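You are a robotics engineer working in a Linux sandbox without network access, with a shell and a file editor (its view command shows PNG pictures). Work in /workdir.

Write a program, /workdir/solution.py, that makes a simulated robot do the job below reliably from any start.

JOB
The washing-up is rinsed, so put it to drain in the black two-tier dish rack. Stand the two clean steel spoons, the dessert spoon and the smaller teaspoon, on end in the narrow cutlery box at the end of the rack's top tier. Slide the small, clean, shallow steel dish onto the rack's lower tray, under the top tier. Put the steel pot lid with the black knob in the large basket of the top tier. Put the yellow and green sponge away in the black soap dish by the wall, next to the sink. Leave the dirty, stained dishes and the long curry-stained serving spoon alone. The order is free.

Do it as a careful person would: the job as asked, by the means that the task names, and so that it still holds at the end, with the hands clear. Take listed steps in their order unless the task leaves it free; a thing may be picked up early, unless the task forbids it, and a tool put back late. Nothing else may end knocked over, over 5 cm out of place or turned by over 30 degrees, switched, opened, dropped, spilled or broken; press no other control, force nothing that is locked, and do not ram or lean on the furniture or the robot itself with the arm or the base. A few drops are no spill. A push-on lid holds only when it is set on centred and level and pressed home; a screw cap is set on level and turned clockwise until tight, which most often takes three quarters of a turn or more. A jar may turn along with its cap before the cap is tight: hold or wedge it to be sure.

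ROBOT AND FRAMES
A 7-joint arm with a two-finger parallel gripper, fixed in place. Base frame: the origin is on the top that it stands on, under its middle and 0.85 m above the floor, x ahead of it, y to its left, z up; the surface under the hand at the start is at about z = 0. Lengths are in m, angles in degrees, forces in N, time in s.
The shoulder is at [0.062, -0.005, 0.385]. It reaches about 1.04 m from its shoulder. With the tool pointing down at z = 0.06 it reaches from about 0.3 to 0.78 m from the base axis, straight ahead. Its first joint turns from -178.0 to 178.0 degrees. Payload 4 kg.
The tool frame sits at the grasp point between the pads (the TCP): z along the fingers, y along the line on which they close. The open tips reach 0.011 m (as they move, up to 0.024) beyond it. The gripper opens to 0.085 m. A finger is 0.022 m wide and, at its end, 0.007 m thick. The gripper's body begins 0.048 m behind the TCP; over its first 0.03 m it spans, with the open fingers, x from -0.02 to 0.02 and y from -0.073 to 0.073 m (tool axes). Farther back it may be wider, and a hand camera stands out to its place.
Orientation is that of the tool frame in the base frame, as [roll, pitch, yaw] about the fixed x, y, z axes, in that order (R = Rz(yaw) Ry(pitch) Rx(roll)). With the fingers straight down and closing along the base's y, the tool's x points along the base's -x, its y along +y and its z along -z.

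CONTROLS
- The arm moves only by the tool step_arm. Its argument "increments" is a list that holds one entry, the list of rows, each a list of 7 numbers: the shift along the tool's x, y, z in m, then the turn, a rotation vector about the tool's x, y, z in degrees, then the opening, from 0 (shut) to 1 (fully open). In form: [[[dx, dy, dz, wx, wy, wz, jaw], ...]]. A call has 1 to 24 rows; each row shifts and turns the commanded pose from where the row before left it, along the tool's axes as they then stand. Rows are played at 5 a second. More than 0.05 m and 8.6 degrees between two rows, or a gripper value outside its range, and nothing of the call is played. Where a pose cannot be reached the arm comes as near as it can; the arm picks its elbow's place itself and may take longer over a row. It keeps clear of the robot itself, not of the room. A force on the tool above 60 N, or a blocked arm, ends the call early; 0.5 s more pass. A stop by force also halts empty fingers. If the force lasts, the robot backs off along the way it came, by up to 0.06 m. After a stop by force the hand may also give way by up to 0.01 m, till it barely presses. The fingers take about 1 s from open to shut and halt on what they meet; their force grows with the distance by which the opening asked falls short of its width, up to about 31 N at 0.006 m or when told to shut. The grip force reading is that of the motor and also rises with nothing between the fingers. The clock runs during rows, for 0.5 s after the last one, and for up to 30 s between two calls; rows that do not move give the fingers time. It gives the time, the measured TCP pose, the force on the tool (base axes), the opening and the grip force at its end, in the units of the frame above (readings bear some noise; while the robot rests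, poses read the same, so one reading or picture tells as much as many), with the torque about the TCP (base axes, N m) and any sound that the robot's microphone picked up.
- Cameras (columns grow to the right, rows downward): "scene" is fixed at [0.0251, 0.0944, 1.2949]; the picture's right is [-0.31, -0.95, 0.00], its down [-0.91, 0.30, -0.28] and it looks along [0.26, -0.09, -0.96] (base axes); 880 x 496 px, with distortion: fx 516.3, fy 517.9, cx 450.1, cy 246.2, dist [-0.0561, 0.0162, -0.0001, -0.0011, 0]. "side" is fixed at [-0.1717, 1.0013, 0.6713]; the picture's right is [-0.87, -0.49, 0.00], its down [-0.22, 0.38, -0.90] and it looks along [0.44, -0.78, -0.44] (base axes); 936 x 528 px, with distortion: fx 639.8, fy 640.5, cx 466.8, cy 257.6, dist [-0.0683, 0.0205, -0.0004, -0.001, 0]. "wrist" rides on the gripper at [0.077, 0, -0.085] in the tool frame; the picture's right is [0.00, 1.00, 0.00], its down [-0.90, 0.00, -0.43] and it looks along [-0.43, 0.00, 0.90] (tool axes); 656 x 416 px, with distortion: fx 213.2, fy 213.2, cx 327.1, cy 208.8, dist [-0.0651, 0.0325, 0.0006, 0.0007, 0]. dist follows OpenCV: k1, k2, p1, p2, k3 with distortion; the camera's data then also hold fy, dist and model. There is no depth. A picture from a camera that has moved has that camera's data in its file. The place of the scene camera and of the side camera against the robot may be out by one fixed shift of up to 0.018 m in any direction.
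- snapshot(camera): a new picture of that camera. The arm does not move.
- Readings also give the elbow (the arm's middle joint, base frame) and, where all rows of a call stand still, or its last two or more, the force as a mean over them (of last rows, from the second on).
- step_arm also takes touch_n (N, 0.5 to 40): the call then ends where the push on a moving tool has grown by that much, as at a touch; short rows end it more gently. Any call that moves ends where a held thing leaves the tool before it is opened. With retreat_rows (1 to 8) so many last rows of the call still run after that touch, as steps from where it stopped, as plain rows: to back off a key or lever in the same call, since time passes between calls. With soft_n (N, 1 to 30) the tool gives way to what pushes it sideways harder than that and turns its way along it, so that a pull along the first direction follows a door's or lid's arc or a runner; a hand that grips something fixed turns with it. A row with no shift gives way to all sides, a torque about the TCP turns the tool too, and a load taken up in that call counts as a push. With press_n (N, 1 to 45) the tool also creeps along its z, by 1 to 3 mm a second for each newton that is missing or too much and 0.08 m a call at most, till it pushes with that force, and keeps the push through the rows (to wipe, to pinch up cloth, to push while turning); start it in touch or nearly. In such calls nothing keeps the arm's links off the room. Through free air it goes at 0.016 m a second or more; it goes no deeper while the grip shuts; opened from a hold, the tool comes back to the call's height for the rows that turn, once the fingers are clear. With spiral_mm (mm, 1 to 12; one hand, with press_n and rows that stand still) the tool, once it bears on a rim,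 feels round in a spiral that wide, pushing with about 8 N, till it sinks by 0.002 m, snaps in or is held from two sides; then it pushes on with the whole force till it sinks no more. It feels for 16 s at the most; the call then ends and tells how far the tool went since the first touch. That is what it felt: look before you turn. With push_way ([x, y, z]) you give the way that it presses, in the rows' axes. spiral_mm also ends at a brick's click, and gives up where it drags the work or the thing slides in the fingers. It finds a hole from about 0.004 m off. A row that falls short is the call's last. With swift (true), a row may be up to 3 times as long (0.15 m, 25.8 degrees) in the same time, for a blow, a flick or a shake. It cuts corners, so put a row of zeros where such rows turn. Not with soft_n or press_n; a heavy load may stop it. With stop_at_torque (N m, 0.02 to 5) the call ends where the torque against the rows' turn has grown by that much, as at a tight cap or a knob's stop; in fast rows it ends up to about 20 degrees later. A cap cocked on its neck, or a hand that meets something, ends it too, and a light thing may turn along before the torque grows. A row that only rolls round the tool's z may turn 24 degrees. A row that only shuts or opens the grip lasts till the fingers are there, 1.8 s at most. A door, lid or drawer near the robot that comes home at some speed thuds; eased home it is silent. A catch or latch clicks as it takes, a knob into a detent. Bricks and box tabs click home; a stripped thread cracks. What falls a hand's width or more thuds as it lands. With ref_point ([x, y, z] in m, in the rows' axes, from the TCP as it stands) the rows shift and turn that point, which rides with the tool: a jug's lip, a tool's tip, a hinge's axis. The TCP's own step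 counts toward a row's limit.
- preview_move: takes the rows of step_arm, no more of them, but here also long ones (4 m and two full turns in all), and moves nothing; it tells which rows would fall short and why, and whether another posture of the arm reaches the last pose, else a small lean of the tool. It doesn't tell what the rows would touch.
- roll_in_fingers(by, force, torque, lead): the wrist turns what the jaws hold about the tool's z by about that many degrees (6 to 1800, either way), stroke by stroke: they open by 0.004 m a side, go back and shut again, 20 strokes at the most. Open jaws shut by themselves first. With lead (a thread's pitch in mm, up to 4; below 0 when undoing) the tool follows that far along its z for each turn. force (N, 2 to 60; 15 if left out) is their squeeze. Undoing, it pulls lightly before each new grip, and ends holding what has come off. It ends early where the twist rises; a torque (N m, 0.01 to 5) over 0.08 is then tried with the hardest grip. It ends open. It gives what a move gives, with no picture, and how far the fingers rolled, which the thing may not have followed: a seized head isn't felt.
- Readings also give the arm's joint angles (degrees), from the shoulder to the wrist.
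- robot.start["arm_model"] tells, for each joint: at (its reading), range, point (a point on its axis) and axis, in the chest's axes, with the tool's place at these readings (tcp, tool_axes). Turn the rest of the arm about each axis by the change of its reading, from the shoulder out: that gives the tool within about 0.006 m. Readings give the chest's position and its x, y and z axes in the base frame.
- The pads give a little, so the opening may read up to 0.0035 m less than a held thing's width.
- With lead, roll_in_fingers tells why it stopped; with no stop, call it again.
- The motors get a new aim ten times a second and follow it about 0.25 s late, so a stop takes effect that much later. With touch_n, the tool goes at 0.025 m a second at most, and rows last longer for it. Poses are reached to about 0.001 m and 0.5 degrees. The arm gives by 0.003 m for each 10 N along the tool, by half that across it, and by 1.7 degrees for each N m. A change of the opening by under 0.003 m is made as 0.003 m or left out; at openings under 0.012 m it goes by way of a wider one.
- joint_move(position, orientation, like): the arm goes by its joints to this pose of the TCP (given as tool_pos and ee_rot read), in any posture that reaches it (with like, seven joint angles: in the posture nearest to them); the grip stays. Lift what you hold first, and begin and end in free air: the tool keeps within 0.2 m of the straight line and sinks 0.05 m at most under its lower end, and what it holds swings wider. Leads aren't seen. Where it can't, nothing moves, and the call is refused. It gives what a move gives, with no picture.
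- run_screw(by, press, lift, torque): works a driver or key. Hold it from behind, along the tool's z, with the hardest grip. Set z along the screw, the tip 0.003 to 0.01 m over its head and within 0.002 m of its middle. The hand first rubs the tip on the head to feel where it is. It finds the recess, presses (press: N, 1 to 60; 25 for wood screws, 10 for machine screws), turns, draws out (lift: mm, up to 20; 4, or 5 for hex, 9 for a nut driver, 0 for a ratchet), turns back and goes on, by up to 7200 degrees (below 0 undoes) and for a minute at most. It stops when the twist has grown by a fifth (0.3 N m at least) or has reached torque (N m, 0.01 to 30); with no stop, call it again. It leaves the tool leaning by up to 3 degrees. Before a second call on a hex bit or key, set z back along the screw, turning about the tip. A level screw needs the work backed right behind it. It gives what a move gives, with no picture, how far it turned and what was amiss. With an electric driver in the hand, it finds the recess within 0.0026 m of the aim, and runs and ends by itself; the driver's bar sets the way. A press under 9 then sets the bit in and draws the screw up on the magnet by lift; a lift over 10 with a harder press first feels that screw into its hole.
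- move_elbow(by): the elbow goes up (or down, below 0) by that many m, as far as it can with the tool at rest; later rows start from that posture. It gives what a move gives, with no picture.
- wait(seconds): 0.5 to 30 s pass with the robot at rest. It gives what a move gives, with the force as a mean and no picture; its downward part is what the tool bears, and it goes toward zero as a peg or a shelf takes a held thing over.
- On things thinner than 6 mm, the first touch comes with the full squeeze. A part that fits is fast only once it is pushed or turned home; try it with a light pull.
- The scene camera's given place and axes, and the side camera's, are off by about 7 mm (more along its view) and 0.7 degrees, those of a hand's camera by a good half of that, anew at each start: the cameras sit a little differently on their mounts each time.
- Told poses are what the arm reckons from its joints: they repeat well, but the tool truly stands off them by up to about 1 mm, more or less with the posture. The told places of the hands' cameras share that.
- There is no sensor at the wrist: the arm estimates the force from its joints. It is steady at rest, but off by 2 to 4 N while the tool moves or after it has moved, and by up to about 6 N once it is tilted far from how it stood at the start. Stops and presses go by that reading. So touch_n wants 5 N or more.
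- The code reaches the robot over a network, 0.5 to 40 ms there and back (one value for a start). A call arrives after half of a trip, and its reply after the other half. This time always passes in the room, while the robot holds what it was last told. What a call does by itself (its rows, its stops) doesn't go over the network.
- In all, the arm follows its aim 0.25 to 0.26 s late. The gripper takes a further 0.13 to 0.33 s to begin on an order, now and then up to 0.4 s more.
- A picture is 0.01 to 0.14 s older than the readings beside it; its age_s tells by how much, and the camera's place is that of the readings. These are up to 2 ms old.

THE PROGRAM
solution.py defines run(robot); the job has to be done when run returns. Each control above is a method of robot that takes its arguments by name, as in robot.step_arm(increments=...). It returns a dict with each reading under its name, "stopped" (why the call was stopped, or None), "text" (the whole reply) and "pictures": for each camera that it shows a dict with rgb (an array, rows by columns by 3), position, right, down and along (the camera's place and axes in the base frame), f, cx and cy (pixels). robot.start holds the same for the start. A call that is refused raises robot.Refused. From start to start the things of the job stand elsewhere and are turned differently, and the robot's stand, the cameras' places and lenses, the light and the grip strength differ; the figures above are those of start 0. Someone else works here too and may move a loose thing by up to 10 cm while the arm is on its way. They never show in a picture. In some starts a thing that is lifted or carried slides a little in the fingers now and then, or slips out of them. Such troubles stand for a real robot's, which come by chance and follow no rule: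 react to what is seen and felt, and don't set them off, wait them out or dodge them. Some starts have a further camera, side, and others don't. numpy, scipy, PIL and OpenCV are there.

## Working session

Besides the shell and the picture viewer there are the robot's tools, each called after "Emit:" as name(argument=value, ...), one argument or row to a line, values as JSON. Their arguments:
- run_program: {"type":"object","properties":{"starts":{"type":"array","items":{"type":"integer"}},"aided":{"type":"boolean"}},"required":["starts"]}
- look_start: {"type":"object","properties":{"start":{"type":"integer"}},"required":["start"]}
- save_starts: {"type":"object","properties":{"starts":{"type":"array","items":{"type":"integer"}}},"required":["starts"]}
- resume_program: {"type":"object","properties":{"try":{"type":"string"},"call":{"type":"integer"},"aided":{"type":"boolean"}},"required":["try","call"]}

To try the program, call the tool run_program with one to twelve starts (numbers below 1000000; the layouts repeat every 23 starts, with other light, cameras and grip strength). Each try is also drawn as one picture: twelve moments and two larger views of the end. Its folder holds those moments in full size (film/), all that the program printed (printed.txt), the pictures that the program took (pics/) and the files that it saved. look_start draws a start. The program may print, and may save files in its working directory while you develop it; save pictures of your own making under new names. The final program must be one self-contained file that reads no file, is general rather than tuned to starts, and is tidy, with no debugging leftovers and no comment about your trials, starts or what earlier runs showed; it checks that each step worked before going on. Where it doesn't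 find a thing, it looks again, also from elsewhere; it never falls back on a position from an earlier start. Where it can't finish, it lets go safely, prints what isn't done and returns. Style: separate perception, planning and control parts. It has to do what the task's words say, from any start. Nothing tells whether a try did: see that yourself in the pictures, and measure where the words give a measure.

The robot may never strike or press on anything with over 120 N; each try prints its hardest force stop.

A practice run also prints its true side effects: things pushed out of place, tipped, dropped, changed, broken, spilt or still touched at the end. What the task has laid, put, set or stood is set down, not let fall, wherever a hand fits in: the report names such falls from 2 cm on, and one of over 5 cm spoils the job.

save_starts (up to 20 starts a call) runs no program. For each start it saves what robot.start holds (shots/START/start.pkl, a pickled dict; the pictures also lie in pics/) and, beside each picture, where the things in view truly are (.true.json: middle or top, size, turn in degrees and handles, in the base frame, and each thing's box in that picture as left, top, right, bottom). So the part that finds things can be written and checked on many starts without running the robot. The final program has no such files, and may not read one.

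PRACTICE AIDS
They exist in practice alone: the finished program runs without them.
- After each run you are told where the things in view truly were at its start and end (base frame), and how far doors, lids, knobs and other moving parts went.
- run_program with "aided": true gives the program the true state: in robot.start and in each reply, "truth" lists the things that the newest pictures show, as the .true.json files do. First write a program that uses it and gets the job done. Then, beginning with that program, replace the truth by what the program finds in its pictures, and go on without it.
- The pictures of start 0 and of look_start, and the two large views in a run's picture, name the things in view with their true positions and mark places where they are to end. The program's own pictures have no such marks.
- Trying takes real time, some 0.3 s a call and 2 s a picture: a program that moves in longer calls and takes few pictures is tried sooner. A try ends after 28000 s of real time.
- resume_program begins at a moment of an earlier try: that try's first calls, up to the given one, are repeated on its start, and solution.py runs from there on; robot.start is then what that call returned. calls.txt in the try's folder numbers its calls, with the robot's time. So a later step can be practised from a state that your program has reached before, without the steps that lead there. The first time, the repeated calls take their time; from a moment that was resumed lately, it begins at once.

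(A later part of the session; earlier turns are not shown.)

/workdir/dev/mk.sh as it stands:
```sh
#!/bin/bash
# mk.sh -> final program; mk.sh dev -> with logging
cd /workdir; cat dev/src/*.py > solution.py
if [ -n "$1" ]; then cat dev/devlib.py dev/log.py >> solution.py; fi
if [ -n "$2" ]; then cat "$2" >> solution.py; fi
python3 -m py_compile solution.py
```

```bash
cd /workdir; cat dev/src/26_moves.py dev/src/22_plan.py
```

```text
# Planning: grasps, places and the ways between them -----------------------------------------------

@dataclass
class Grasp:
    """The tool's pose in a thing's frame, the openings before and in the grip, and how awkward it is.
    Grasps of the same kind differ only by a turn that leaves the thing looking the same."""
    tool: np.ndarray
    opening: float
    closed: float
    cost: float
    kind: tuple

    def load(self, name):
        """The spheres that outline the held thing, in the tool frame."""
        spheres = thing_spheres(name)
        return np.c_[place(inv(self.tool), spheres[:, :3]), spheres[:, 3]]


@dataclass
class Berth:
    """The poses that a thing passes on its way to rest, the solids that it may touch there, and the way
    in which the hand leaves once the fingers are clear."""
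    way: list
    rests_on: tuple
    away: np.ndarray
    cost: float = 0.0

    def way_out(self, tool):
        drawn_back = tool @ shift(z=-0.04)
        return [drawn_back, frame(self.away) @ drawn_back]

    def tool_poses(self, grasp):
        """The tool along the way to the thing's rest and out again."""
        poses = [pose @ grasp.tool for pose in self.way]
        return poses + self.way_out(poses[-1])


@dataclass
class Transfer:
    """One move of a thing: the grasp, the tool's poses from above the thing to the berth, all its poses,
    and the postures to begin in. It is final unless the thing is only laid down to be taken anew."""
    grasp: Grasp
    carry: list
    berth: Berth
    way: list
    postures: np.ndarray

    @property
    def final(self):
        return "counter" not in self.berth.rests_on


LIFT = 0.07
SPOON_GRIP = {TEASPOON: -0.32, SPOON: -0.18}


def pinch(spot, orientation, depth, lowest=None, opening=0.0):
    """The tool's pose with the point that lies `depth` along it at a spot. With `lowest`, the pose is
    lifted or lowered so that the lowest corner of the fingertips is at that height."""
    tool = shift(*spot) @ orientation @ shift(z=-depth)
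    if lowest is not None:
        corners = [(x, y * (opening / 2 + 0.005), fingertip(opening)) for x in (-0.011, 0.011) for y in (-1, 1)]
        tool = raised(tool, lowest - place(tool, corners)[:, 2].min())
    return tool


def grasps(name, pose, final):
    """Ways to take a thing, the best first. More of them will do where it is only moved on the counter."""
    found = []
    if name == LID:
        for heading, tilt in itertools.product(range(0, 360, 30), (0, -15, -30, -45)):
            found.append(Grasp(pinch((0, 0, KNOB_LEVEL), hand(heading, tilt), 0.008), 0.07, 0, -tilt / 10, (tilt,)))
    elif name == DISH:
        for heading, side, tilt in itertools.product(range(0, 360, 20), (-1, 1), (50,) if final else (0, -25)):
            tool = pinch((0, side * 0.042, 0.027), hand(0, tilt, -side * 10), 0.009 if final else 0.006)
            found.append(Grasp(turn(Z, heading) @ raised(tool, 0.002 * final), 0.026, 0, abs(tilt) / 25, (tilt, side)))
    elif name == SPONGE:
        ways = (itertools.product((0, -15, 15, -30), (0,), (0,)) if final else
                itertools.product((0, -15, 15, -30, 30, -45, -60), (0, -12, 12), (0, -15, 15)))
        for (tilt, bank, skew), end in itertools.product(ways, (0, 180)):
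            tool = pinch((0, 0, 0.016), hand(end + skew, tilt, bank), 0.006, 0.002, 0.06)
            cost = abs(tilt) / 30 + abs(bank) / 8 + abs(skew) / 10
            found.append(Grasp(tool, FULL_OPENING, 0.035, cost, (tilt, bank, skew)))
    else:
        ways = (itertools.product((SPOON_GRIP[name],), (180,), (-30, -20, -40)) if final else
                itertools.product((-0.1, 0.05, -0.3), (0, 180), (0, -15, 15, -30, 30, -45, -60)))
        for along, heading, tilt in ways:
            spot = place(inv(footing(name, pose)) @ pose, spoon_point(name, along)) * [1, 1, 0]
            cost = abs(tilt + 28) / 20 if final else abs(tilt) / 20 + 6 * abs(along + 0.1)
            found.append(Grasp(pinch(spot, hand(heading, tilt), 0.02, 0.0003, 0.022), 0.022, 0, cost, (along, heading, tilt)))
    to_thing = inv(pose) @ footing(name, pose)
    return sorted((replace(grasp, tool=to_thing @ grasp.tool) for grasp in found), key=lambda grasp: grasp.cost)


def leaning_spoon(name, grasp, rack, x, twist):
    """The way of a spoon into the cutlery box. It stands on the tip of its bowl, square to the end wall,
    and leans on that wall just a little, so that its foot does not slide."""
    def axes(line, side):
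        side = unit(side - (side @ line) * line)
        return np.stack([line, side, np.cross(line, side)], 1)

    height, gap = RACK_TOP - TIER_FLOOR, 0.007
    foot = 0.03 if grasp.tool[2, 2] < 0 else 0.035
    tip, shaft = spoon_point(name, 0.5), spoon_point(name, 0.5 - height / SPOON_LENGTH[name])
    standing = frame((x, BOX_END - foot, TIER_FLOOR), axes(unit([0, foot - gap, height]), X)) @ turn(X, twist)
    rest = rack @ standing @ inv(frame(tip, axes(unit(shaft - tip), grasp.tool[:3, 1])))
    inward = frame(-0.012 * rack[:3, 1]) @ rest
    return [raised(inward, height + 0.03), raised(inward, 0.035), raised(rest, 0.018), rest]


def berths(name, grasp, world):
    """Ways to put a thing where the job wants it, when it is held in a certain grasp."""
    found, rack = [], world.rack
    held_yaw = yaw_of(grasp.tool @ hand())
    if name == LID:
        for heading in range(0, 360, 30):
            rest = rack @ flat(0, BASKET_MIDDLE, heading - held_yaw, RIB_TOP)
            found.append(Berth([raised(rest, 0.095), rest], ("ribs",), 0.05 * Z))
    elif name == DISH:
        side = np.sign(grasp.kind[1])
        for depth, y, heading, pitch in itertools.product((-0.068, -0.076), np.arange(-0.15, 0.16, 0.03),
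                                                          (55, 40, 25), (0, 4)):
            rest = rack @ flat(depth, y, side * heading, TRAY_FLOOR + 0.0007 * pitch) @ turn(Y, -pitch) @ turn(Z, -held_yaw)
            out = -rack[:3, 0]
            offsets = (0.07 * out + 0.04 * Z, 0.016 * out + 0.024 * Z, 0.002 * out + 0.012 * Z, 0 * Z)
            found.append(Berth([frame(offset) @ rest for offset in offsets], ("tray floor", "tray rim"),
                               0.04 * out + 0.01 * Z, -60 * (depth + 0.068) + pitch / 10))
    elif name == SPONGE:
        for end, skew in itertools.product((0, 180), (0, -15, 15, -30, 30, 90)):
            rest = world.soap @ SOAP_PAD @ flat(-0.003, 0.005, end + skew - yaw_of(SOAP_PAD))
            found.append(Berth([raised(rest, 0.065), rest], ("soap dish",), 0.04 * Z, abs(skew) / 30))
    else:
        for x, twist in itertools.product(np.arange(-0.096, 0.06, 0.012), (0, 10)):
            cost = 30 * abs(x + (0.096 if name == TEASPOON else 0.036)) + twist / 7
            found.append(Berth(leaning_spoon(name, grasp, rack, x, twist), ("tier floor",), 0.012 * rack[:3, 1], cost))
    return sorted(found, key=lambda berth: berth.cost)


def stages(name, pose):
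    """Places on the open counter where a thing can be laid to be taken anew, the handiest first."""
    found, lying = [], inv(footing(name, pose)) @ pose
    yaws = {LID: range(0, 360, 90), DISH: range(0, 360, 90), SPONGE: range(0, 360, 45)}.get(name, (90, 60, 120))
    for x, y, yaw in itertools.product(np.arange(0.26, 0.55, 0.07), np.arange(0.3, 0.55, 0.07), yaws):
        rest = flat(x, y, yaw) @ lying
        cost = 8 * np.hypot(x - 0.38, y - 0.42) + (abs(yaw - 90) / 60 if name in SPOON_LENGTH else 0)
        found.append(Berth([raised(rest, 0.06), rest], ("counter",), 0.035 * Z, cost))
    return sorted(found, key=lambda berth: berth.cost)


def swing_between(a, b):
    """By how many degrees the line on which the fingers close turns about the vertical from a to b."""
    return wrapped(yaw_of(b @ turn(Z, 90)) - yaw_of(a @ turn(Z, 90)))


def carried(lifted, entry, bends, count):
    """The tool's poses (n, count, 4, 4) on ways from one pose to another. Each way is given by a row of
    numbers: whether it swings the long way round, and how it departs from the straight way at two gates
    in its place, in the part of the tilting done and in the part of the swing done."""
    short = swing_between(lifted, entry)
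    swing = np.radians(short - 360 * np.sign(short) * (bends[:, :1] > 0.8) * (abs(short) > 80))
    tilt = Rot.from_matrix((inv(turn(Z, short) @ lifted) @ entry)[:3, :3]).as_rotvec()
    t = np.arange(1, count + 1) / count
    tents = np.stack([np.interp(t, np.linspace(0, 1, 4), np.eye(4)[gate]) for gate in (1, 2)], 1)
    aside = tents @ (bends[:, 1:11].reshape(-1, 2, 5) * [0.09, 0.09, 0.06, 0.2, 0.2])
    poses = np.tile(np.eye(4), (len(bends), count, 1, 1))
    poses[..., :3, 3] = lifted[:3, 3] + t[:, None] * (entry - lifted)[:3, 3] + aside[..., :3]
    poses[..., :3, :3] = (spin(Z, swing * (t + aside[..., 4])) @ lifted[:3, :3]
                          @ spin(unit(tilt), np.linalg.norm(tilt) * (t + aside[..., 3])))
    return poses


class Strategy:
    """Chooses views, grasps and places that the arm can reach without touching anything else."""
    CLOSE_MARGIN = 0.004

    def __init__(self, planner, world):
        self.planner, self.world = planner, world

    def gap(self, poses, spheres, skip=()):
        """The least gap between the room and spheres that ride on the tool through the poses."""
        coarse = self.planner.hand_gap(poses, spheres, skip).min()
        return coarse if coarse < 0 else self.planner.hand_gap(through(poses), spheres, skip).min()

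    def judge(self, poses, opening, start, skip, pads_skip):
        """The cost of taking the hand through the poses, or None if it cannot be done."""
        pads, body = hand_spheres(opening)
        gap = self.gap(poses, body, skip)
        if gap > self.CLOSE_MARGIN:
            gap = min(gap, self.gap(poses, pads, skip + pads_skip))
        if gap <= self.CLOSE_MARGIN:
            return None
        costs = self.planner.entries(start, poses)[1]
        return 60 * max(0.015 - gap, 0) + costs[0] + 1 / len(costs) if len(costs) else None

    def viewpoint(self, eye, heading, start, target=None):
        """Postures that put the camera in free air at a point, or near it, with about that heading. It looks
        down, or toward a target. None if there are none."""
        spheres = np.vstack(hand_spheres(FULL_OPENING))
        toward = unit((np.array([0.35, 0.3, 0]) - eye) * [1, 1, 0])
        for by, aside, more in itertools.product((0, 0.03, 0.06, 0.1, 0.15, 0.2), (0, 25, -25, 60, -60, 100, -100), (0, 17, -13)):
            camera = flat(*(eye + by * toward)[:2], heading + aside, eye[2])
            ahead = 0 if target is None else np.degrees(np.arctan2(place(inv(camera), target)[0], eye[2]))
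            pose = camera @ hand(0, 0.7 * ahead - 12 + more) @ shift(*-CAMERA_SPOT)
            if self.planner.hand_gap([pose], spheres)[0] > 0.03:
                postures = self.planner.entries(start, [pose])[0]
                if len(postures) > 2:
                    return postures
        return None

    @staticmethod
    def workable(options, extra_cost, count):
        """Up to so many (cost, index) of the options that will do. Options come cheapest first, and those
        that cost much more than the first one that will do are not tried."""
        found = []
        for index, option in enumerate(options):
            if found and option.cost > options[found[0][1]].cost + (1.5 if len(found) < count else 0.01):
                break
            extra = extra_cost(option)
            if extra is not None:
                found.append((option.cost + extra, index))
        return sorted(found)[:count]

    def pick_cost(self, name, pose, grasp, start):
        grip = pose @ grasp.tool
        return self.judge([raised(grip, LIFT), grip], grasp.opening, start, (name,), ("counter",))

    def berth_cost(self, name, berth, grasp, start):
        poses = berth.tool_poses(grasp)
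        margin = 0.03 if "counter" in berth.rests_on else 0.001
        if self.gap(poses[:-2], grasp.load(name), (name, *berth.rests_on)) < margin:
            return None
        return self.judge(poses, grasp.opening, start, (name,), berth.rests_on)

    def carry_costs(self, name, spheres, postures, ways, ending):
        """What it costs to carry a thing along each of some ways from each of some postures. A good way
        is short and low, stays clear of the room and leaves the joints some play."""
        kin, q, cost = self.planner.kin, postures, 0
        for pose in [*ways[:, 1::2].transpose(1, 0, 2, 3), *ending]:
            moved, miss = kin.follow(q, pose, steps=1)
            spare, jump = np.minimum(kin.slack(moved), moved[:, 5]), np.abs(moved - q).max(1)
            cost = cost + 0.3 * jump + 3 * np.maximum(jump - 0.25, 0) + 20 * np.maximum(miss - 0.01, 0)
            cost += np.clip(1 - spare / 0.2, 0, 4) ** 2 / 2 + np.clip(1 - self.planner.arm_gap(moved) / 0.02, 0, 4) ** 2 / 2
            q = moved
        gaps = self.planner.hand_gap(ways.reshape(-1, 4, 4), spheres, (name,)).reshape(len(q), -1)
        crowding = np.clip(1 - gaps / 0.04, 0, 4) ** 2
        steps = np.linalg.norm(np.diff(ways[..., :3, 3], axis=1), axis=2)
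        return cost + crowding.sum(1) + 8 * crowding.max(1) + ((1 + 8 * ways[:, 1:, 2, 3]) * steps).sum(1)

    def connect(self, name, pose, grasp, berth, start):
        """A transfer with this grasp and berth, or None if no way between them is found."""
        grip, ending = pose @ grasp.tool, berth.tool_poses(grasp)
        lifted, spheres = raised(grip, LIFT), np.vstack([*hand_spheres(grasp.opening), grasp.load(name)])
        postures = self.planner.straight(self.planner.kin.postures(lifted), [lifted, grip])[0]

        def costs(bends):
            chosen = np.clip((0.5 + 0.25 * bends[:, 11]) * len(postures), 0, len(postures) - 1).astype(int)
            return self.carry_costs(name, spheres[::2], postures[chosen], carried(lifted, ending[0], bends, 42),
                                    through(ending, 0.06, 12))

        carry = list(carried(lifted, ending[0], least(costs, 12, rounds=10, count=90)[None], 3)[0])
        gaps = self.planner.hand_gap(through([lifted, *carry]), spheres, (name,))
        if gaps.min() < min(0.01, gaps[0] - 0.001, gaps[-1] - 0.001):
            return None
        way = [lifted, grip, lifted, *carry, *ending]
        postures, _ = self.planner.entries(start, way)
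        return Transfer(grasp, carry, berth, way, postures) if len(postures) > 1 else None

    def transfers(self, name, pose, start, final):
        """Transfers of a thing to its place or else to the open counter, the best first."""
        options = grasps(name, pose, final)
        pairs, open_berths = [], {}
        for cost, index in self.workable(options, lambda grasp: self.pick_cost(name, pose, grasp, start), 8):
            grasp = options[index]
            places = berths(name, grasp, self.world) if final else stages(name, pose)
            kind = grasp.kind if final else index
            if kind not in open_berths:
                open_berths[kind] = self.workable(places, lambda b: self.berth_cost(name, b, grasp, start), 6 if final else 2)
            for extra, berth in ((extra, places[i]) for extra, i in open_berths[kind]):
                swing = swing_between(pose @ grasp.tool, berth.way[0] @ grasp.tool)
                pairs.append((cost + extra + abs(swing) / 120, grasp, berth))
        for _, grasp, berth in sorted(pairs, key=lambda pair: pair[0])[:8]:
            transfer = self.connect(name, pose, grasp, berth, start)
            if transfer is not None:
                yield transfer

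    def plan(self, name, start):
        """The next transfer for a thing, or None if there is none."""
        pose = self.world.things[name]
        for transfer in self.transfers(name, pose, start, final=True):
            return transfer
        for transfer in itertools.islice(self.transfers(name, pose, start, final=False), 3):
            if next(self.transfers(name, transfer.berth.way[-1], start, final=True), None):
                return transfer
        return None


class Planner:
    """Checks postures against the solids of the room, and finds ways between them."""
    LIMIT_SLACK = np.radians(3)
    ARM_MARGIN = 0.015
    FREE_MARGIN = 0.025
    WEIGHTS = np.array([1, 1, 0.8, 0.8, 0.5, 0.5, 0.3])
    OWN_PARTS = [box("plate", np.eye(4), (-0.11, 0.135), (-0.15, 0.225), (0, 0.1)),
                 drum("pole", (-0.05, 0.165), 0.05, 0, 1.5)]
    COLUMN = drum("column", (0.06, 0), 0.07, 0, 0.45)

    def __init__(self, kinematics, world):
        self.kin, self.world = kinematics, world

    def spheres_gap(self, centres, radii, solids):
        """The least gap between each set of spheres (n, k, 3) and the solids."""
        low, high = centres.min((0, 1)), centres.max((0, 1))
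        reach = distance(solids, (low + high) / 2)[:, 0] - np.linalg.norm(high - low) / 2 - radii.max()
        near = [solid for solid, gap in zip(solids, reach) if gap < 0.08]
        if not near:
            return np.full(len(centres), 0.08)
        gaps = distance(near, centres).min(0).reshape(centres.shape[:2]) - radii
        return np.minimum(gaps.min(1), 0.08)

    def hand_gap(self, poses, spheres, skip=()):
        """The gap between spheres that ride on the tool and the room, at each pose."""
        if not len(spheres):
            return np.full(len(poses), 0.08)
        poses = np.asarray(poses)
        centres = spheres[:, :3] @ poses[:, :3, :3].transpose(0, 2, 1) + poses[:, None, :3, 3]
        solids = [s for s in self.world.solids() if s.name not in skip] + self.OWN_PARTS + [self.COLUMN]
        return self.spheres_gap(centres, spheres[:, 3], solids)

    def arm_gap(self, q):
        """The gap between the arm's links and the room, less the margin that they must keep."""
        points = self.kin.forward(q)[0]
        shoulder, elbow, wrist = points[:, 1:2], points[:, 3:4], points[:, 5:6]
        t = np.linspace(0.2, 1, 6)[:, None]
        centres = np.concatenate([shoulder + t * (elbow - shoulder), elbow + t * (wrist - elbow)], 1)
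        radii = np.array([0.055] * 5 + [0.075] + [0.055] * 5 + [0.058])
        return self.spheres_gap(centres, radii, self.world.solids() + self.OWN_PARTS) - self.ARM_MARGIN

    def freedom(self, q, opening):
        """Positive for postures in which the arm and the empty hand are well clear of everything."""
        points, _, tool = self.kin.forward(q)
        poses = np.concatenate([tool, points[:, 7, :, None]], 2)
        return np.minimum(self.arm_gap(q), self.hand_gap(poses, np.vstack(hand_spheres(opening))) - self.FREE_MARGIN)

    def straight(self, q, poses, slack=LIMIT_SLACK):
        """Follows straight tool moves through the poses from each posture in q. Returns the postures
        that manage it within the limits and clear of the room, and how cramped they get, from 0 to 1."""
        first = last = np.atleast_2d(q)
        cramp = np.zeros(len(first))
        for pose in through(poses, 0.04, 8):
            if not len(first):
                break
            moved, miss = self.kin.follow(last, pose)
            spare, gap = np.minimum(self.kin.slack(moved), moved[:, 5]), self.arm_gap(moved)
            good = (miss < 0.002) & (spare > slack) & (gap > -0.005) & (np.abs(moved - last).max(1) < 0.45)
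            cramp = np.max([cramp, 1 - spare / 0.3, 1 - gap / 0.03], 0)
            first, last, cramp = first[good], moved[good], cramp[good]
        return first, cramp

    def entries(self, start, poses):
        """Postures at the first pose from which the tool can go straight through the rest, and their costs:
        for joint travel from the start, a swivelled elbow and being cramped. The cheapest come first."""
        q, cramp = self.straight(self.kin.postures(poses[0]), poses)
        cost = 0.1 * np.abs(q - start) @ self.WEIGHTS + 0.3 * np.abs(q[:, 2]) + 1.5 * cramp ** 2
        return q[np.argsort(cost)], np.sort(cost)

    def route(self, start, goal, opening, seed=0):
        """Postures to pass on a free way from start to goal, straight in joint space; None if there is none."""
        rng = np.random.default_rng(seed)
        ends = np.array([start, goal])
        gap_at_ends = self.freedom(ends, opening) - 0.002

        def advance(a, b):
            """Whether the way from a to b is free, and the farthest posture on it that is well clear."""
            q = np.linspace(a, b, int(np.abs(b - a).max() / 0.035) + 2)
            from_ends = np.abs(q[:, None] - ends).max(2)
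            need = np.minimum((gap_at_ends + 0.04 * np.maximum(from_ends - 0.2, 0)).min(1), 0)
            for first in range(0, len(q), 16):
                bad = np.flatnonzero(self.freedom(q[first:first + 16], opening) < need[first:first + 16])
                if len(bad):
                    return False, q[max(first + bad[0] - 2, 0)]
            return True, b

        def grow():
            """Grows a tree from each end toward random stopovers until the trees meet."""
            trees = [[[start]], [[goal]]]
            for count in range(400):
                target = self.stopover(start, goal, rng)
                for turn_of_tree in (0, 1):
                    tree = trees[(count + turn_of_tree) % 2]
                    branch = min(tree, key=lambda way: np.linalg.norm((way[-1] - target) * self.WEIGHTS))
                    arrived, target = advance(branch[-1], target)
                    if np.abs(target - branch[-1]).max() > 0.02 or arrived:
                        tree.append(branch + [target])
                    elif not turn_of_tree:
                        break
                    if arrived and turn_of_tree:
                        return trees[0][-1] + trees[1][-1][-2::-1]
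            return None

        def shorten(way):
            for _ in range(25):
                i = rng.integers(1, len(way) - 1)
                middle = way[i] + rng.uniform(0.2, 0.7) * ((way[i - 1] + way[i + 1]) / 2 - way[i])
                if len(way) > 3 and advance(way[i - 1], way[i + 1])[0]:
                    del way[i]
                elif advance(way[i - 1], middle)[0] and advance(way[i + 1], middle)[0]:
                    way[i] = middle
            return way

        if advance(start, goal)[0]:
            return [goal]
        first = grow()
        if first is None:
            return None
        ways = [shorten(way) for way in (first, grow(), grow()) if way]
        return min(ways, key=lambda way: np.abs(np.diff(way, axis=0) * self.WEIGHTS).sum() + 0.3 * len(way))[1:]

    def stopover(self, start, goal, rng):
        """A random posture above one of the ends or between them, with the tool raised and drawn in."""
        t = np.clip(rng.uniform(-0.5, 1.5), 0, 1)
        q = start + t * (goal - start)
        pose = self.kin.pose(q)
        outward = spin(Z, rng.normal(0, 0.35)) @ unit((pose[:3, 3] - self.kin.shoulder) * [1, 1, 0])
        spot = self.kin.shoulder * [1, 1, 0] + rng.uniform(0.28, 0.55) * outward + rng.uniform(0.2, 0.52) * Z
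        part = min(rng.uniform(0.2, 1.4), 1)
        aim = frame(pose[:3, 3] + part * (spot - pose[:3, 3] + rng.normal(0, 0.04, 3)), pose[:3, :3])
        if 0 < t < 1 and rng.random() < 0.6:
            side = self.kin.pose(start if rng.random() < 0.5 else goal)[:3, :3]
            twist = Rot.from_matrix(pose[:3, :3] @ side.T).as_quat()
            aim[:3, :3] = Rot.from_quat(twist * [0, 0, 1, 1] + [0, 0, 0, 1e-9]).as_matrix() @ side
        elif rng.random() < 0.6:
            downward = part * rng.random() * np.cross(pose[:3, 2], -Z) + part * rng.normal(0, 0.4) * Z
            aim[:3, :3] = Rot.from_rotvec(downward).as_matrix() @ pose[:3, :3]
        for pose in between(pose, aim, step=0.07, degrees=15):
            q = self.kin.follow(q, pose, steps=1)[0]
        return np.clip(q[0], self.kin.limits[:, 0] + self.LIMIT_SLACK, self.kin.limits[:, 1] - self.LIMIT_SLACK)
```

```bash
cd /workdir; dev/mk.sh dev; cat dev/devlib.py | head -40
```

```text
import pickle
np.set_printoptions(precision=4,suppress=True,linewidth=170)
NAMES={LID:'pot lid',DISH:'steel chutney dish',SPONGE:'sponge',TEASPOON:'teaspoon',SPOON:'spoon'}
def truth_pose(T,n):
    t=T[NAMES[n]]; y=t.get('yaw')
    if y is None:
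        k=np.array(t['corners']);e=max([k[1]-k[0],k[2]-k[1]],key=lambda v:np.hypot(*v[:2]));y=np.degrees(np.arctan2(e[1],e[0]))
    return flat(*t['centre'][:2],0 if n in(LID,DISH) else y)
def truth_world(T,W=None):
    W=W or World()
    tray=T['dish rack lower tray']['top']; soap=T['black soap dish']; sx,sy=(soap['top'][:2] if 'top' in soap else np.add(soap['centre'][:2],(0.008,-0.001)))
    room=flat(sx-0.055,sy+0.284); W.rack=flat(*tray[:2]); W.soap=flat(sx-0.008,sy+0.001); W.back=0.802+room[0,3]; W.right=-0.403+room[1,3]
    W.clutter=[drum('dirty',place(room,(.418,.735,0)),.052,0,.045),drum('dirty',place(room,(.618,.8,0)),.125,0,.045)]
    for n in NAMES:
        if NAMES[n] in T and n not in W.stowed and T[NAMES[n]]['centre'][2]<0.035: W.things[n]=truth_pose(T,n)
    return W
def tb(g):
    R=(g.tool@hand())[:3,:3]; e=Rot.from_matrix(R).as_euler('ZXY',degrees=True); return tuple(int(round(v)) for v in (e[0],-e[2],e[1]))
```

Emit:
run_program(
  starts=[1,2],
  aided=true,
)

```text
start 1: the program ran to its end; ended at 844 s after 379 calls; force stops 1, the hardest at 60 N; side effects: none; picture: runs/025_start1/film.png
truly, at the start (base frame, m): spoon middle [0.204, 0.287, 0.009], turned -82.0 degrees; dish rack cutlery box top [0.543, -0.011, 0.179], turned 180.0 degrees; teaspoon middle [0.392, 0.43, 0.007], turned 38.0 degrees; steel chutney dish middle [0.107, 0.415, 0.015], turned 7.0 degrees; dish rack lower tray top [0.543, -0.188, 0.033], turned 180.0 degrees; pot lid middle [0.481, 0.235, 0.028], turned 98.0 degrees; dish rack top basket top [0.543, -0.236, 0.179], turned 180.0 degrees; sponge middle [0.527, 0.518, 0.016]; black soap dish top [0.005, -0.334, 0.004], turned 180.0 degrees; canister middle [0.6, 0.38, 0.773], turned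 -97.0 degrees
truly, at the end (base frame, m): spoon middle [0.509, 0.035, 0.271], turned -90.0 degrees; dish rack cutlery box top [0.543, -0.011, 0.179], turned 180.0 degrees; teaspoon middle [0.442, 0.033, 0.247], turned -87.0 degrees; steel chutney dish middle [0.477, -0.129, 0.048], turned -126.0 degrees; dish rack lower tray top [0.543, -0.188, 0.033], turned 180.0 degrees; pot lid middle [0.545, -0.235, 0.25], turned 95.0 degrees; dish rack top basket top [0.543, -0.236, 0.179], turned 180.0 degrees; sponge middle [0.527, 0.518, 0.016]; black soap dish top [0.005, -0.334, 0.004], turned 180.0 degrees
truly, parts that move: sink wall socket switch turns from -7 (shut) to 7 (open) degrees: -7 at the start, -7 to -7 on the way, -7 at the end; left tap handle turns from 0 (shut) to 90 (open) degrees: 0 at the start, 0 to 0 on the way, 0 at the end
Trouble with the pot lid: something is in its way.
Trouble with the pot lid: something is in its way.
Trouble with the pot lid: something is in its way.
Trouble with the pot lid: something is in its way.
Trouble with the pot lid: something is in its way.
Trouble with the pot lid: something is in its way.
Trouble with the pot lid: something is in its way.
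Trouble with the pot lid: something is in its way.
Trouble with the pot lid: something is in its way.
Trouble with the pot lid: something is in its way.
Trouble with the pot lid: it is not seen in its place.
Not done: the pot lid, because it is not seen in its place.
Not done: the sponge, because the hand cannot get at it.

start 2: the program ran to its end; ended at 782 s after 307 calls; force stops 0; side effects: none; picture: runs/025_start2/film.png
truly, at the start (base frame, m): spoon middle [0.265, 0.311, 0.009], turned -170.0 degrees; dish rack cutlery box top [0.578, 0.039, 0.179], turned 180.0 degrees; teaspoon middle [0.445, 0.543, 0.007], turned -128.0 degrees; steel chutney dish middle [0.283, 0.497, 0.015], turned -37.0 degrees; dish rack lower tray top [0.578, -0.138, 0.033], turned 180.0 degrees; pot lid middle [0.682, 0.297, 0.028], turned 60.0 degrees; dish rack top basket top [0.578, -0.186, 0.179], turned 180.0 degrees; sponge middle [0.71, 0.607, 0.016]; black soap dish top [0.055, -0.284, 0.004], turned 180.0 degrees; sink wall socket switch middle [0.276, -0.39, 0.31], turned to -7.0 degrees (shut -7.0, open 7.0); dish rack middle [0.578, -0.138, 0.138], turned 180.0 degrees; hand grater middle [0.11, -0.392, 0.47], turned 180.0 degrees
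truly, at the end (base frame, m): spoon middle [0.539, 0.085, 0.27], turned -90.0 degrees; dish rack cutlery box top [0.578, 0.039, 0.179], turned 180.0 degrees; teaspoon middle [0.479, 0.082, 0.246], turned -86.0 degrees; steel chutney dish middle [0.511, -0.138, 0.048], turned -130.0 degrees; dish rack lower tray top [0.578, -0.138, 0.033], turned 180.0 degrees; pot lid middle [0.578, -0.187, 0.25], turned 58.0 degrees; dish rack top basket top [0.578, -0.186, 0.179], turned 180.0 degrees; sponge middle [0.084, -0.283, 0.032]; black soap dish top [0.055, -0.284, 0.004], turned 180.0 degrees
truly, parts that move: sink wall socket switch turns from -7 (shut) to 7 (open) degrees: -7 at the start, -7 to -7 on the way, -7 at the end; left tap handle turns from 0 (shut) to 90 (open) degrees: 0 at the start, 0 to 0 on the way, 0 at the end
Trouble with the steel dish: it is not seen in its place.
Trouble with the teaspoon: it is not in the hand.
Trouble with the teaspoon: it is not in the hand.
Not done: the steel dish, because it is not seen in its place.
```

```bash
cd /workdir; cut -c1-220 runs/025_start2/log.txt
```

```text
[18]    posture off [ 8. -0.  8.  0. -0. -0.  0.] [-86.  -1.   0. 126. -15.  56.  99.]
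[25]    posture off [-13.   0. -14.  -0.   0.  -0.  -0.] [-49.  -0.   3. 120. -16.  67.  97.]
[59] furniture 0.802 -0.403 (array([ 0.578, -0.139]), 0.1) (array([ 0.046, -0.282]), -0.2) {'dish rack': [1.4], 'soap dish': [0.94, 0.91]} [ 0.      0.0058 -0.0084 -0.0043  0.0012 -0.0052]
[59]   find pot lid 12 #12 [0.681 0.296] 0 up 0.0,1.0 lik [1.05] err [-0.6 -0.6]
[59]   find steel dish 12 #12 [0.283 0.496] 0 up 0.0,1.0 lik [1.06] err [ 0.1 -1.1]
[59]   find sponge 12 #12 [0.71  0.606] 162 up 0.0,1.0 lik [1.23] err [ 0.2 -1.2]
[59]   find teaspoon 12 #12 [0.445 0.543] -128 up 0.0,1.0 lik [0.98, 0.65] err [-0.3 -0.4] 0.2 tilt 0
[59]   find dessert spoon 12 #12 [0.265 0.31 ] -170 up 0.0,1.0 lik [0.95] err [ 0.4 -0.9] -0.1 tilt 0
[59] clutter [(0.42, 0.73, 0.05), (0.6, 0.72, 0.05), (0.62, 0.72, 0.05), (0.65, 0.72, 0.05), (0.57, 0.73, 0.04), (0.67, 0.72, 0.04), (0.38, 0.75, 0.04), (0.71, 0.72, 0.03), (0.54, 0.74, 0.03)]
[87]   find pot lid 3 #15 [0.676 0.365] 0 up 0.0,1.0 lik [1.21, 1.13] err [-0.7  0.1]
[94]   find pot lid 3 #18 [0.676 0.365] 0 up 0.0,1.0 lik [1.23] err [-0.6 -0.3]
[94] PLAN pot lid final (0,) head -150 -> -150 berth [ 0.    -0.048] 14 p [31. 75. -0. 25.  0. 80. -1.] cpu 23
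[103]   lies_at pot lid #18 True 0.82 true [0.677, 0.365, 0.028] yaw 60.0 tilt 0
[107]   lies_at pot lid #19 True 0.83 true [0.677, 0.365, 0.028] yaw 60.0 tilt 0
[110]   lifted pot lid w 0.0381 true [0.677, 0.365, 0.099] yaw 59.0 tilt 0 inhand [ 1  0 29] nominal [ 0  0 57]
[119]   above pot lid w 0.0381 true [0.578, -0.188, 0.34] yaw 59.0 tilt 0 inhand [ 1  0 29]
[125]    stop: stopped in row 8: the force on the tool changed by as much as was aske  [0.5774, -0.1877, 0.2794] [-0.9, -0.7, 1.4] w 0.0381
[126]   release at [ 0.5772 -0.1876  0.2796] F [-0.7, -0.7, -1.2] w 0.0381
[130]   down pot lid true [0.578, -0.187, 0.25] yaw 58.0 tilt 0
[131]   lies_at pot lid #20 True 0.78 true [0.578, -0.187, 0.25] yaw 58.0 tilt 0
[131]   in_place pot lid #20 True 0.78 want [ 0.578 -0.187  0.217] true [0.578, -0.187, 0.25] yaw 58.0 tilt 0
[149]    posture off [-3.  1. -5. -0. -7.  1.  8.] [  55.   46.  -10.  134.  165.   27. -164.]
[149]   find teaspoon 3 #24 [0.446 0.542] -128 up 0.0,1.0 lik [0.98] err [ 0.8 -0.6] -0.4 tilt 0
[149]   find dessert spoon 3 #24 [0.267 0.311] -170 up 0.0,1.0 lik [0.87] err [1.7 0.3] -0.3 tilt 0
[149]   find steel dish 3 #24 [0.283 0.496] 0 up 0.0,1.0 lik [1.21, 0.85] err [ 0.5 -1.2]
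[149] PLAN steel dish final (50, 1) head 152 -> 55 berth [-0.068 -0.   ] 8 p [ 38.  59.   0. 103. -73.  54.  -9.] cpu 42
[183]   lies_at steel dish #24 True 0.71 true [0.283, 0.497, 0.015] yaw -37.0 tilt 0
[190]   lifted steel dish w 0.0071 true [0.28, 0.496, 0.081] yaw -35.0 tilt 6 inhand [ 18 -36  27] nominal [ 27 -36  32]
[196]   above steel dish w 0.0071 true [0.439, -0.138, 0.087] yaw -132.0 tilt 8 inhand [ 18 -36  26]
[202]    stop: stopped in row 8: the force on the tool changed by as much as was aske  [0.4737, -0.1144, 0.0759] [-0.5, -1.2, 0.7] w 0.0071
[202]   release at [ 0.4738 -0.1147  0.0769] F [-0.9, -0.8, -0.6] w 0.0071
[207]   down steel dish true [0.511, -0.138, 0.048] yaw -130.0 tilt 0
[209]   lies_at steel dish #25 False 0.45 true [0.511, -0.138, 0.048] yaw -130.0 tilt 0
[209]   in_place steel dish #25 False 0.45 want [ 0.51  -0.139  0.036] true [0.511, -0.138, 0.048] yaw -130.0 tilt 0
[209] !! Trouble with the steel dish: it is not seen in its place.
[243]   find steel dish 8 #34 NOT FOUND lik [] true [0.511, -0.138, 0.048] yaw -130.0 tilt 0
[283]   find steel dish 8 #42 NOT FOUND lik [] true [0.511, -0.138, 0.048] yaw -130.0 tilt 0
[293]   find sponge 3 #45 [0.71  0.606] 162 up 0.0,1.0 lik [1.31, 1.3, 1.15] err [ 0.4 -1.1]
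[293] PLAN sponge STAGE (-45, -12, 15) head 165 -> -87 berth [0.33 0.44] 4 p [ 64.  89.  62.  28. -31.  41. -65.] cpu 53
[302]   lies_at sponge #45 True 0.7 true [0.71, 0.607, 0.016] yaw None tilt None
[305]   lies_at sponge #46 True 0.59 true [0.71, 0.607, 0.016] yaw None tilt None
[309]   lifted sponge w 0.0369 true [0.715, 0.611, 0.079] yaw None tilt None inhand [-9 -2 22] nominal [-18   5  24]
[314]   above sponge w 0.0369 true [0.323, 0.443, 0.068] yaw None tilt None inhand [-9 -2 23]
[319]    stop: stopped in row 7: the force on the tool changed by as much as was aske  [0.332, 0.4361, 0.0354] [-2.4, -0.3, 3.7] w 0.0372
[319]   release at [0.3319 0.436  0.0364] F [-2.3, -0.1, 2.5] w 0.0369
[324]   down sponge true [0.329, 0.44, 0.016] yaw None tilt None
[338]    posture off [-4.  1. -5. -0. -7.  3.  8.] [  66.   44.  -10.  129.  134.   20. -152.]
[338]   find teaspoon 3 #50 [0.445 0.542] -128 up 0.0,1.0 lik [1.08] err [ 0.5 -0.5] -0.3 tilt 0
[338]   find dessert spoon 3 #50 [0.265 0.311] -170 up 0.0,1.0 lik [1.02, 1.02] err [ 0.2 -0.1] 0.3 tilt 0
[338]   find sponge 3 #50 [0.329 0.439] 92 up 0.0,1.0 lik [1.33, 1.31] err [-0.1 -0.9]
[338] PLAN sponge final (15, 0, 0) head -88 -> 180 berth [-0.494 -0.144] 3 p [ 44.  65. -39.  75.  44.  71.   1.] cpu 63
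[357]   lies_at sponge #50 True 0.8 true [0.329, 0.44, 0.016] yaw None tilt None
[361]   lies_at sponge #51 True 0.65 true [0.329, 0.44, 0.016] yaw None tilt None
[364]   lifted sponge w 0.0372 true [0.328, 0.439, 0.079] yaw None tilt None inhand [ 2 -1 14] nominal [ 4  0 22]
[372]   above sponge w 0.0372 true [0.083, -0.284, 0.09] yaw None tilt None inhand [ 2  0 14]
[376]    stop: stopped in row 9: the force on the tool changed by as much as was aske  [0.0852, -0.2841, 0.0427] [-1.1, -0.9, 1.5] w 0.0375
[377]   release at [ 0.0852 -0.284   0.0429] F [-0.8, -1.3, 1.1] w 0.0375
[382]   down sponge true [0.084, -0.283, 0.032] yaw None tilt None
[382]   lies_at sponge #52 True 0.93 true [0.084, -0.283, 0.032] yaw None tilt None
[382]   in_place sponge #52 True 0.93 want [ 0.084 -0.284  0.016] true [0.084, -0.283, 0.032] yaw None tilt None
[398]   find teaspoon 3 #56 [0.445 0.542] -128 up 0.0,1.0 lik [0.95] err [ 0.4 -0.9] -0.5 tilt 0
[398] PLAN teaspoon STAGE (-0.1, 0, 0) head -128 -> 90 berth [0.4  0.44] 18 p [54. 69. -0. 45.  0. 65. -3.] cpu 73
[410]   lies_at teaspoon #56 True 0.73 true [0.445, 0.543, 0.007] yaw -128.0 tilt 0
[416]    stop: stopped in row 8: the force on the tool changed by as much as was aske  [0.4536, 0.5531, 0.0245] [0.2, -2.0, 0.3] w 0.0217
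[416]   lies_at teaspoon #57 True 0.58 true [0.445, 0.543, 0.007] yaw -128.0 tilt 0
[419]   lifted teaspoon w 0.0071 true [0.446, 0.542, 0.076] yaw -129.0 tilt 0 inhand [-14   0  18] nominal [-14   0  24]
[424]   above teaspoon w 0.0071 true [0.4, 0.439, 0.066] yaw 90.0 tilt 0 inhand [-13   0  17]
[429]    stop: stopped in row 12: the force on the tool changed by as much as was ask  [0.4005, 0.4257, 0.0245] [-0.4, -0.2, -1.0] w 0.0071
[430]   release at [0.4003 0.4256 0.0253] F [-0.2, -0.3, -1.5] w 0.0071
[434]   down teaspoon true [0.4, 0.439, 0.007] yaw 90.0 tilt 0
[454]   find dessert spoon 3 #61 [0.265 0.311] -169 up 0.0,1.0 lik [0.99] err [0.3 0.3] 0.6 tilt 0
[454]   find teaspoon 3 #61 [0.4   0.438] 90 up 0.0,1.0 lik [0.98, 0.83, 0.68] err [ 0.3 -1.4] -0.1 tilt 0
[454] PLAN teaspoon final (-0.32, 180, -30) head -90 -> -90 berth [-0.096  0.209] 9 p [ 47.  49.  18. 115. -94.  38. 142.] cpu 83
[472]   lies_at teaspoon #61 True 0.63 true [0.4, 0.439, 0.007] yaw 90.0 tilt 0
[478]    stop: stopped in row 7: the force on the tool changed by as much as was aske  [0.4004, 0.3825, 0.0268] [-2.4, 0.5, -0.6] w 0.0217
[478]   lies_at teaspoon #62 True 0.58 true [0.4, 0.439, 0.007] yaw 90.0 tilt 0
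[480]    stop: stopped in row 2: the held thing left the tool; the commanded pose is   [0.401, 0.3824, 0.029] [-0.5, -0.6, 0.2] w 0.0
[484]   backed out [0.4005 0.3829 0.0968] true [0.394, 0.439, 0.007] yaw 87.0 tilt 0
[484] !! Trouble with the teaspoon: it is not in the hand.
[505]    posture off [ 3.  0.  5.  0.  7.  2. -7.] [  47.   44.   10.  136. -160.   24.  163.]
[505]   find dessert spoon 3 #66 [0.264 0.311] -169 up 0.0,1.0 lik [1.1, 0.68] err [-0.5 -0.1] 0.7 tilt 0
[505]   find teaspoon 3 #66 [0.393 0.438] 87 up 0.0,1.0 lik [1.14, 1.02, 0.72] err [-0.8 -1.2] 0.0 tilt 0
[525]   find dessert spoon 3 #69 [0.265 0.311] -170 up 0.0,1.0 lik [1.02] err [-0.3  0.3] 0.3 tilt 0
[525]   find teaspoon 3 #69 [0.394 0.438] 87 up 0.0,1.0 lik [1.06, 0.74, 0.67] err [-0.4 -1.3] 0.4 tilt 0
[525] PLAN teaspoon final (-0.32, 180, -30) head -93 -> -90 berth [-0.096  0.209] 8 p [ 48.  49.  19. 117. -99.  37. 144.] cpu 101
[544]   lies_at teaspoon #69 True 0.69 true [0.394, 0.439, 0.007] yaw 87.0 tilt 0
[550]    stop: stopped in row 7: the force on the tool changed by as much as was aske  [0.3908, 0.3825, 0.0265] [-2.0, 0.2, 0.5] w 0.0223
[550]   lies_at teaspoon #70 True 0.68 true [0.394, 0.439, 0.007] yaw 87.0 tilt 0
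[552]    stop: stopped in row 1: the held thing left the tool; the commanded pose is   [0.3919, 0.3826, 0.0292] [-2.5, 0.4, 0.4] w 0.0
[556]   backed out [0.3913 0.3827 0.0959] true [0.391, 0.439, 0.007] yaw 87.0 tilt 0
[556] !! Trouble with the teaspoon: it is not in the hand.
[576]   find dessert spoon 3 #74 [0.265 0.311] -170 up 0.0,1.0 lik [1.11, 0.66] err [-0.2  0. ] 0.4 tilt 0
[576]   find teaspoon 3 #74 [0.391 0.438] 87 up 0.0,1.0 lik [1.16, 1.05, 0.72, 0.65] err [ 0.1 -0.8] 0.3 tilt 0
[594]   find dessert spoon 3 #77 [0.265 0.311] -170 up 0.0,1.0 lik [1.01] err [-0.1  0.3] 0.3 tilt 0
[594]   find teaspoon 3 #77 [0.391 0.438] 88 up 0.0,1.0 lik [1.08, 0.82, 0.73, 0.72] err [ 0.4 -0.9] 0.7 tilt 0
[594] PLAN teaspoon final (-0.32, 180, -30) head -92 -> -90 berth [-0.096  0.209] 8 p [ 48.  49.  19. 117. -99.  37. 144.] cpu 119
[614]   lies_at teaspoon #77 True 0.66 true [0.391, 0.439, 0.007] yaw 87.0 tilt 0
[619]    stop: stopped in row 6: the force on the tool changed by as much as was aske  [0.3898, 0.3832, 0.0268] [-1.4, -1.9, -0.4] w 0.022
[619]   lies_at teaspoon #78 True 0.67 true [0.391, 0.439, 0.007] yaw 87.0 tilt 0
[622]   lifted teaspoon w 0.0093 true [0.39, 0.439, 0.077] yaw 88.0 tilt 1 inhand [38 -1 45] nominal [34  0 50]
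[627]   above teaspoon w 0.0093 true [0.479, 0.063, 0.369] yaw -90.0 tilt 106 inhand [39 -1 45]
[634]   release at [0.48   0.1104 0.2957] F [-2.6, -3.0, -2.2] w 0.0093
[638]   down teaspoon true [0.479, 0.082, 0.246] yaw -86.0 tilt 110
[639]   in_place teaspoon #79 True 0.54 want [0.482 0.07  0.249] true [0.479, 0.082, 0.246] yaw -86.0 tilt 110
[657]   find dessert spoon 3 #83 [0.265 0.31 ] -170 up 0.0,1.0 lik [1.12, 1.12, 0.71, 0.7] err [ 0.2 -1.1] -0.2 tilt 0
[657] PLAN dessert spoon final (-0.18, 180, -30) head 10 -> -90 berth [-0.036  0.209] 7 p [ 36.  56.  -8.  89. -10.  61. 155.] cpu 127
[676]   lies_at dessert spoon #83 True 0.7 true [0.265, 0.311, 0.009] yaw -170.0 tilt 0
[682]    stop: stopped in row 7: the force on the tool changed by as much as was aske  [0.3085, 0.3173, 0.0264] [-1.3, -1.4, -0.7] w 0.0217
[682]   lies_at dessert spoon #84 True 0.69 true [0.265, 0.311, 0.009] yaw -170.0 tilt 0
[685]   lifted dessert spoon w 0.0109 true [0.265, 0.31, 0.079] yaw -171.0 tilt 1 inhand [30  0 37] nominal [25  0 45]
[691]   above dessert spoon w 0.0105 true [0.539, 0.066, 0.398] yaw -89.0 tilt 104 inhand [28  0 36]
[699]    stop: stopped in row 13: the force on the tool changed by as much as was ask  [0.5399, 0.1056, 0.3085] [-3.3, -1.8, -0.1] w 0.0105
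[700]   release at [0.539  0.1049 0.3094] F [-2.9, -0.5, -1.3] w 0.0105
[704]   down dessert spoon true [0.539, 0.085, 0.27] yaw -90.0 tilt 108
[705]   in_place dessert spoon #85 True 1.04 want [0.542 0.069 0.274] true [0.539, 0.085, 0.27] yaw -90.0 tilt 108
[736]   find steel dish 8 #94 NOT FOUND lik [] true [0.511, -0.138, 0.048] yaw -130.0 tilt 0
[776]   find steel dish 8 #102 NOT FOUND lik [] true [0.511, -0.138, 0.048] yaw -130.0 tilt 0
[782] !! Not done: the steel dish, because it is not seen in its place.
[782] end cpu 132 pics 102
```

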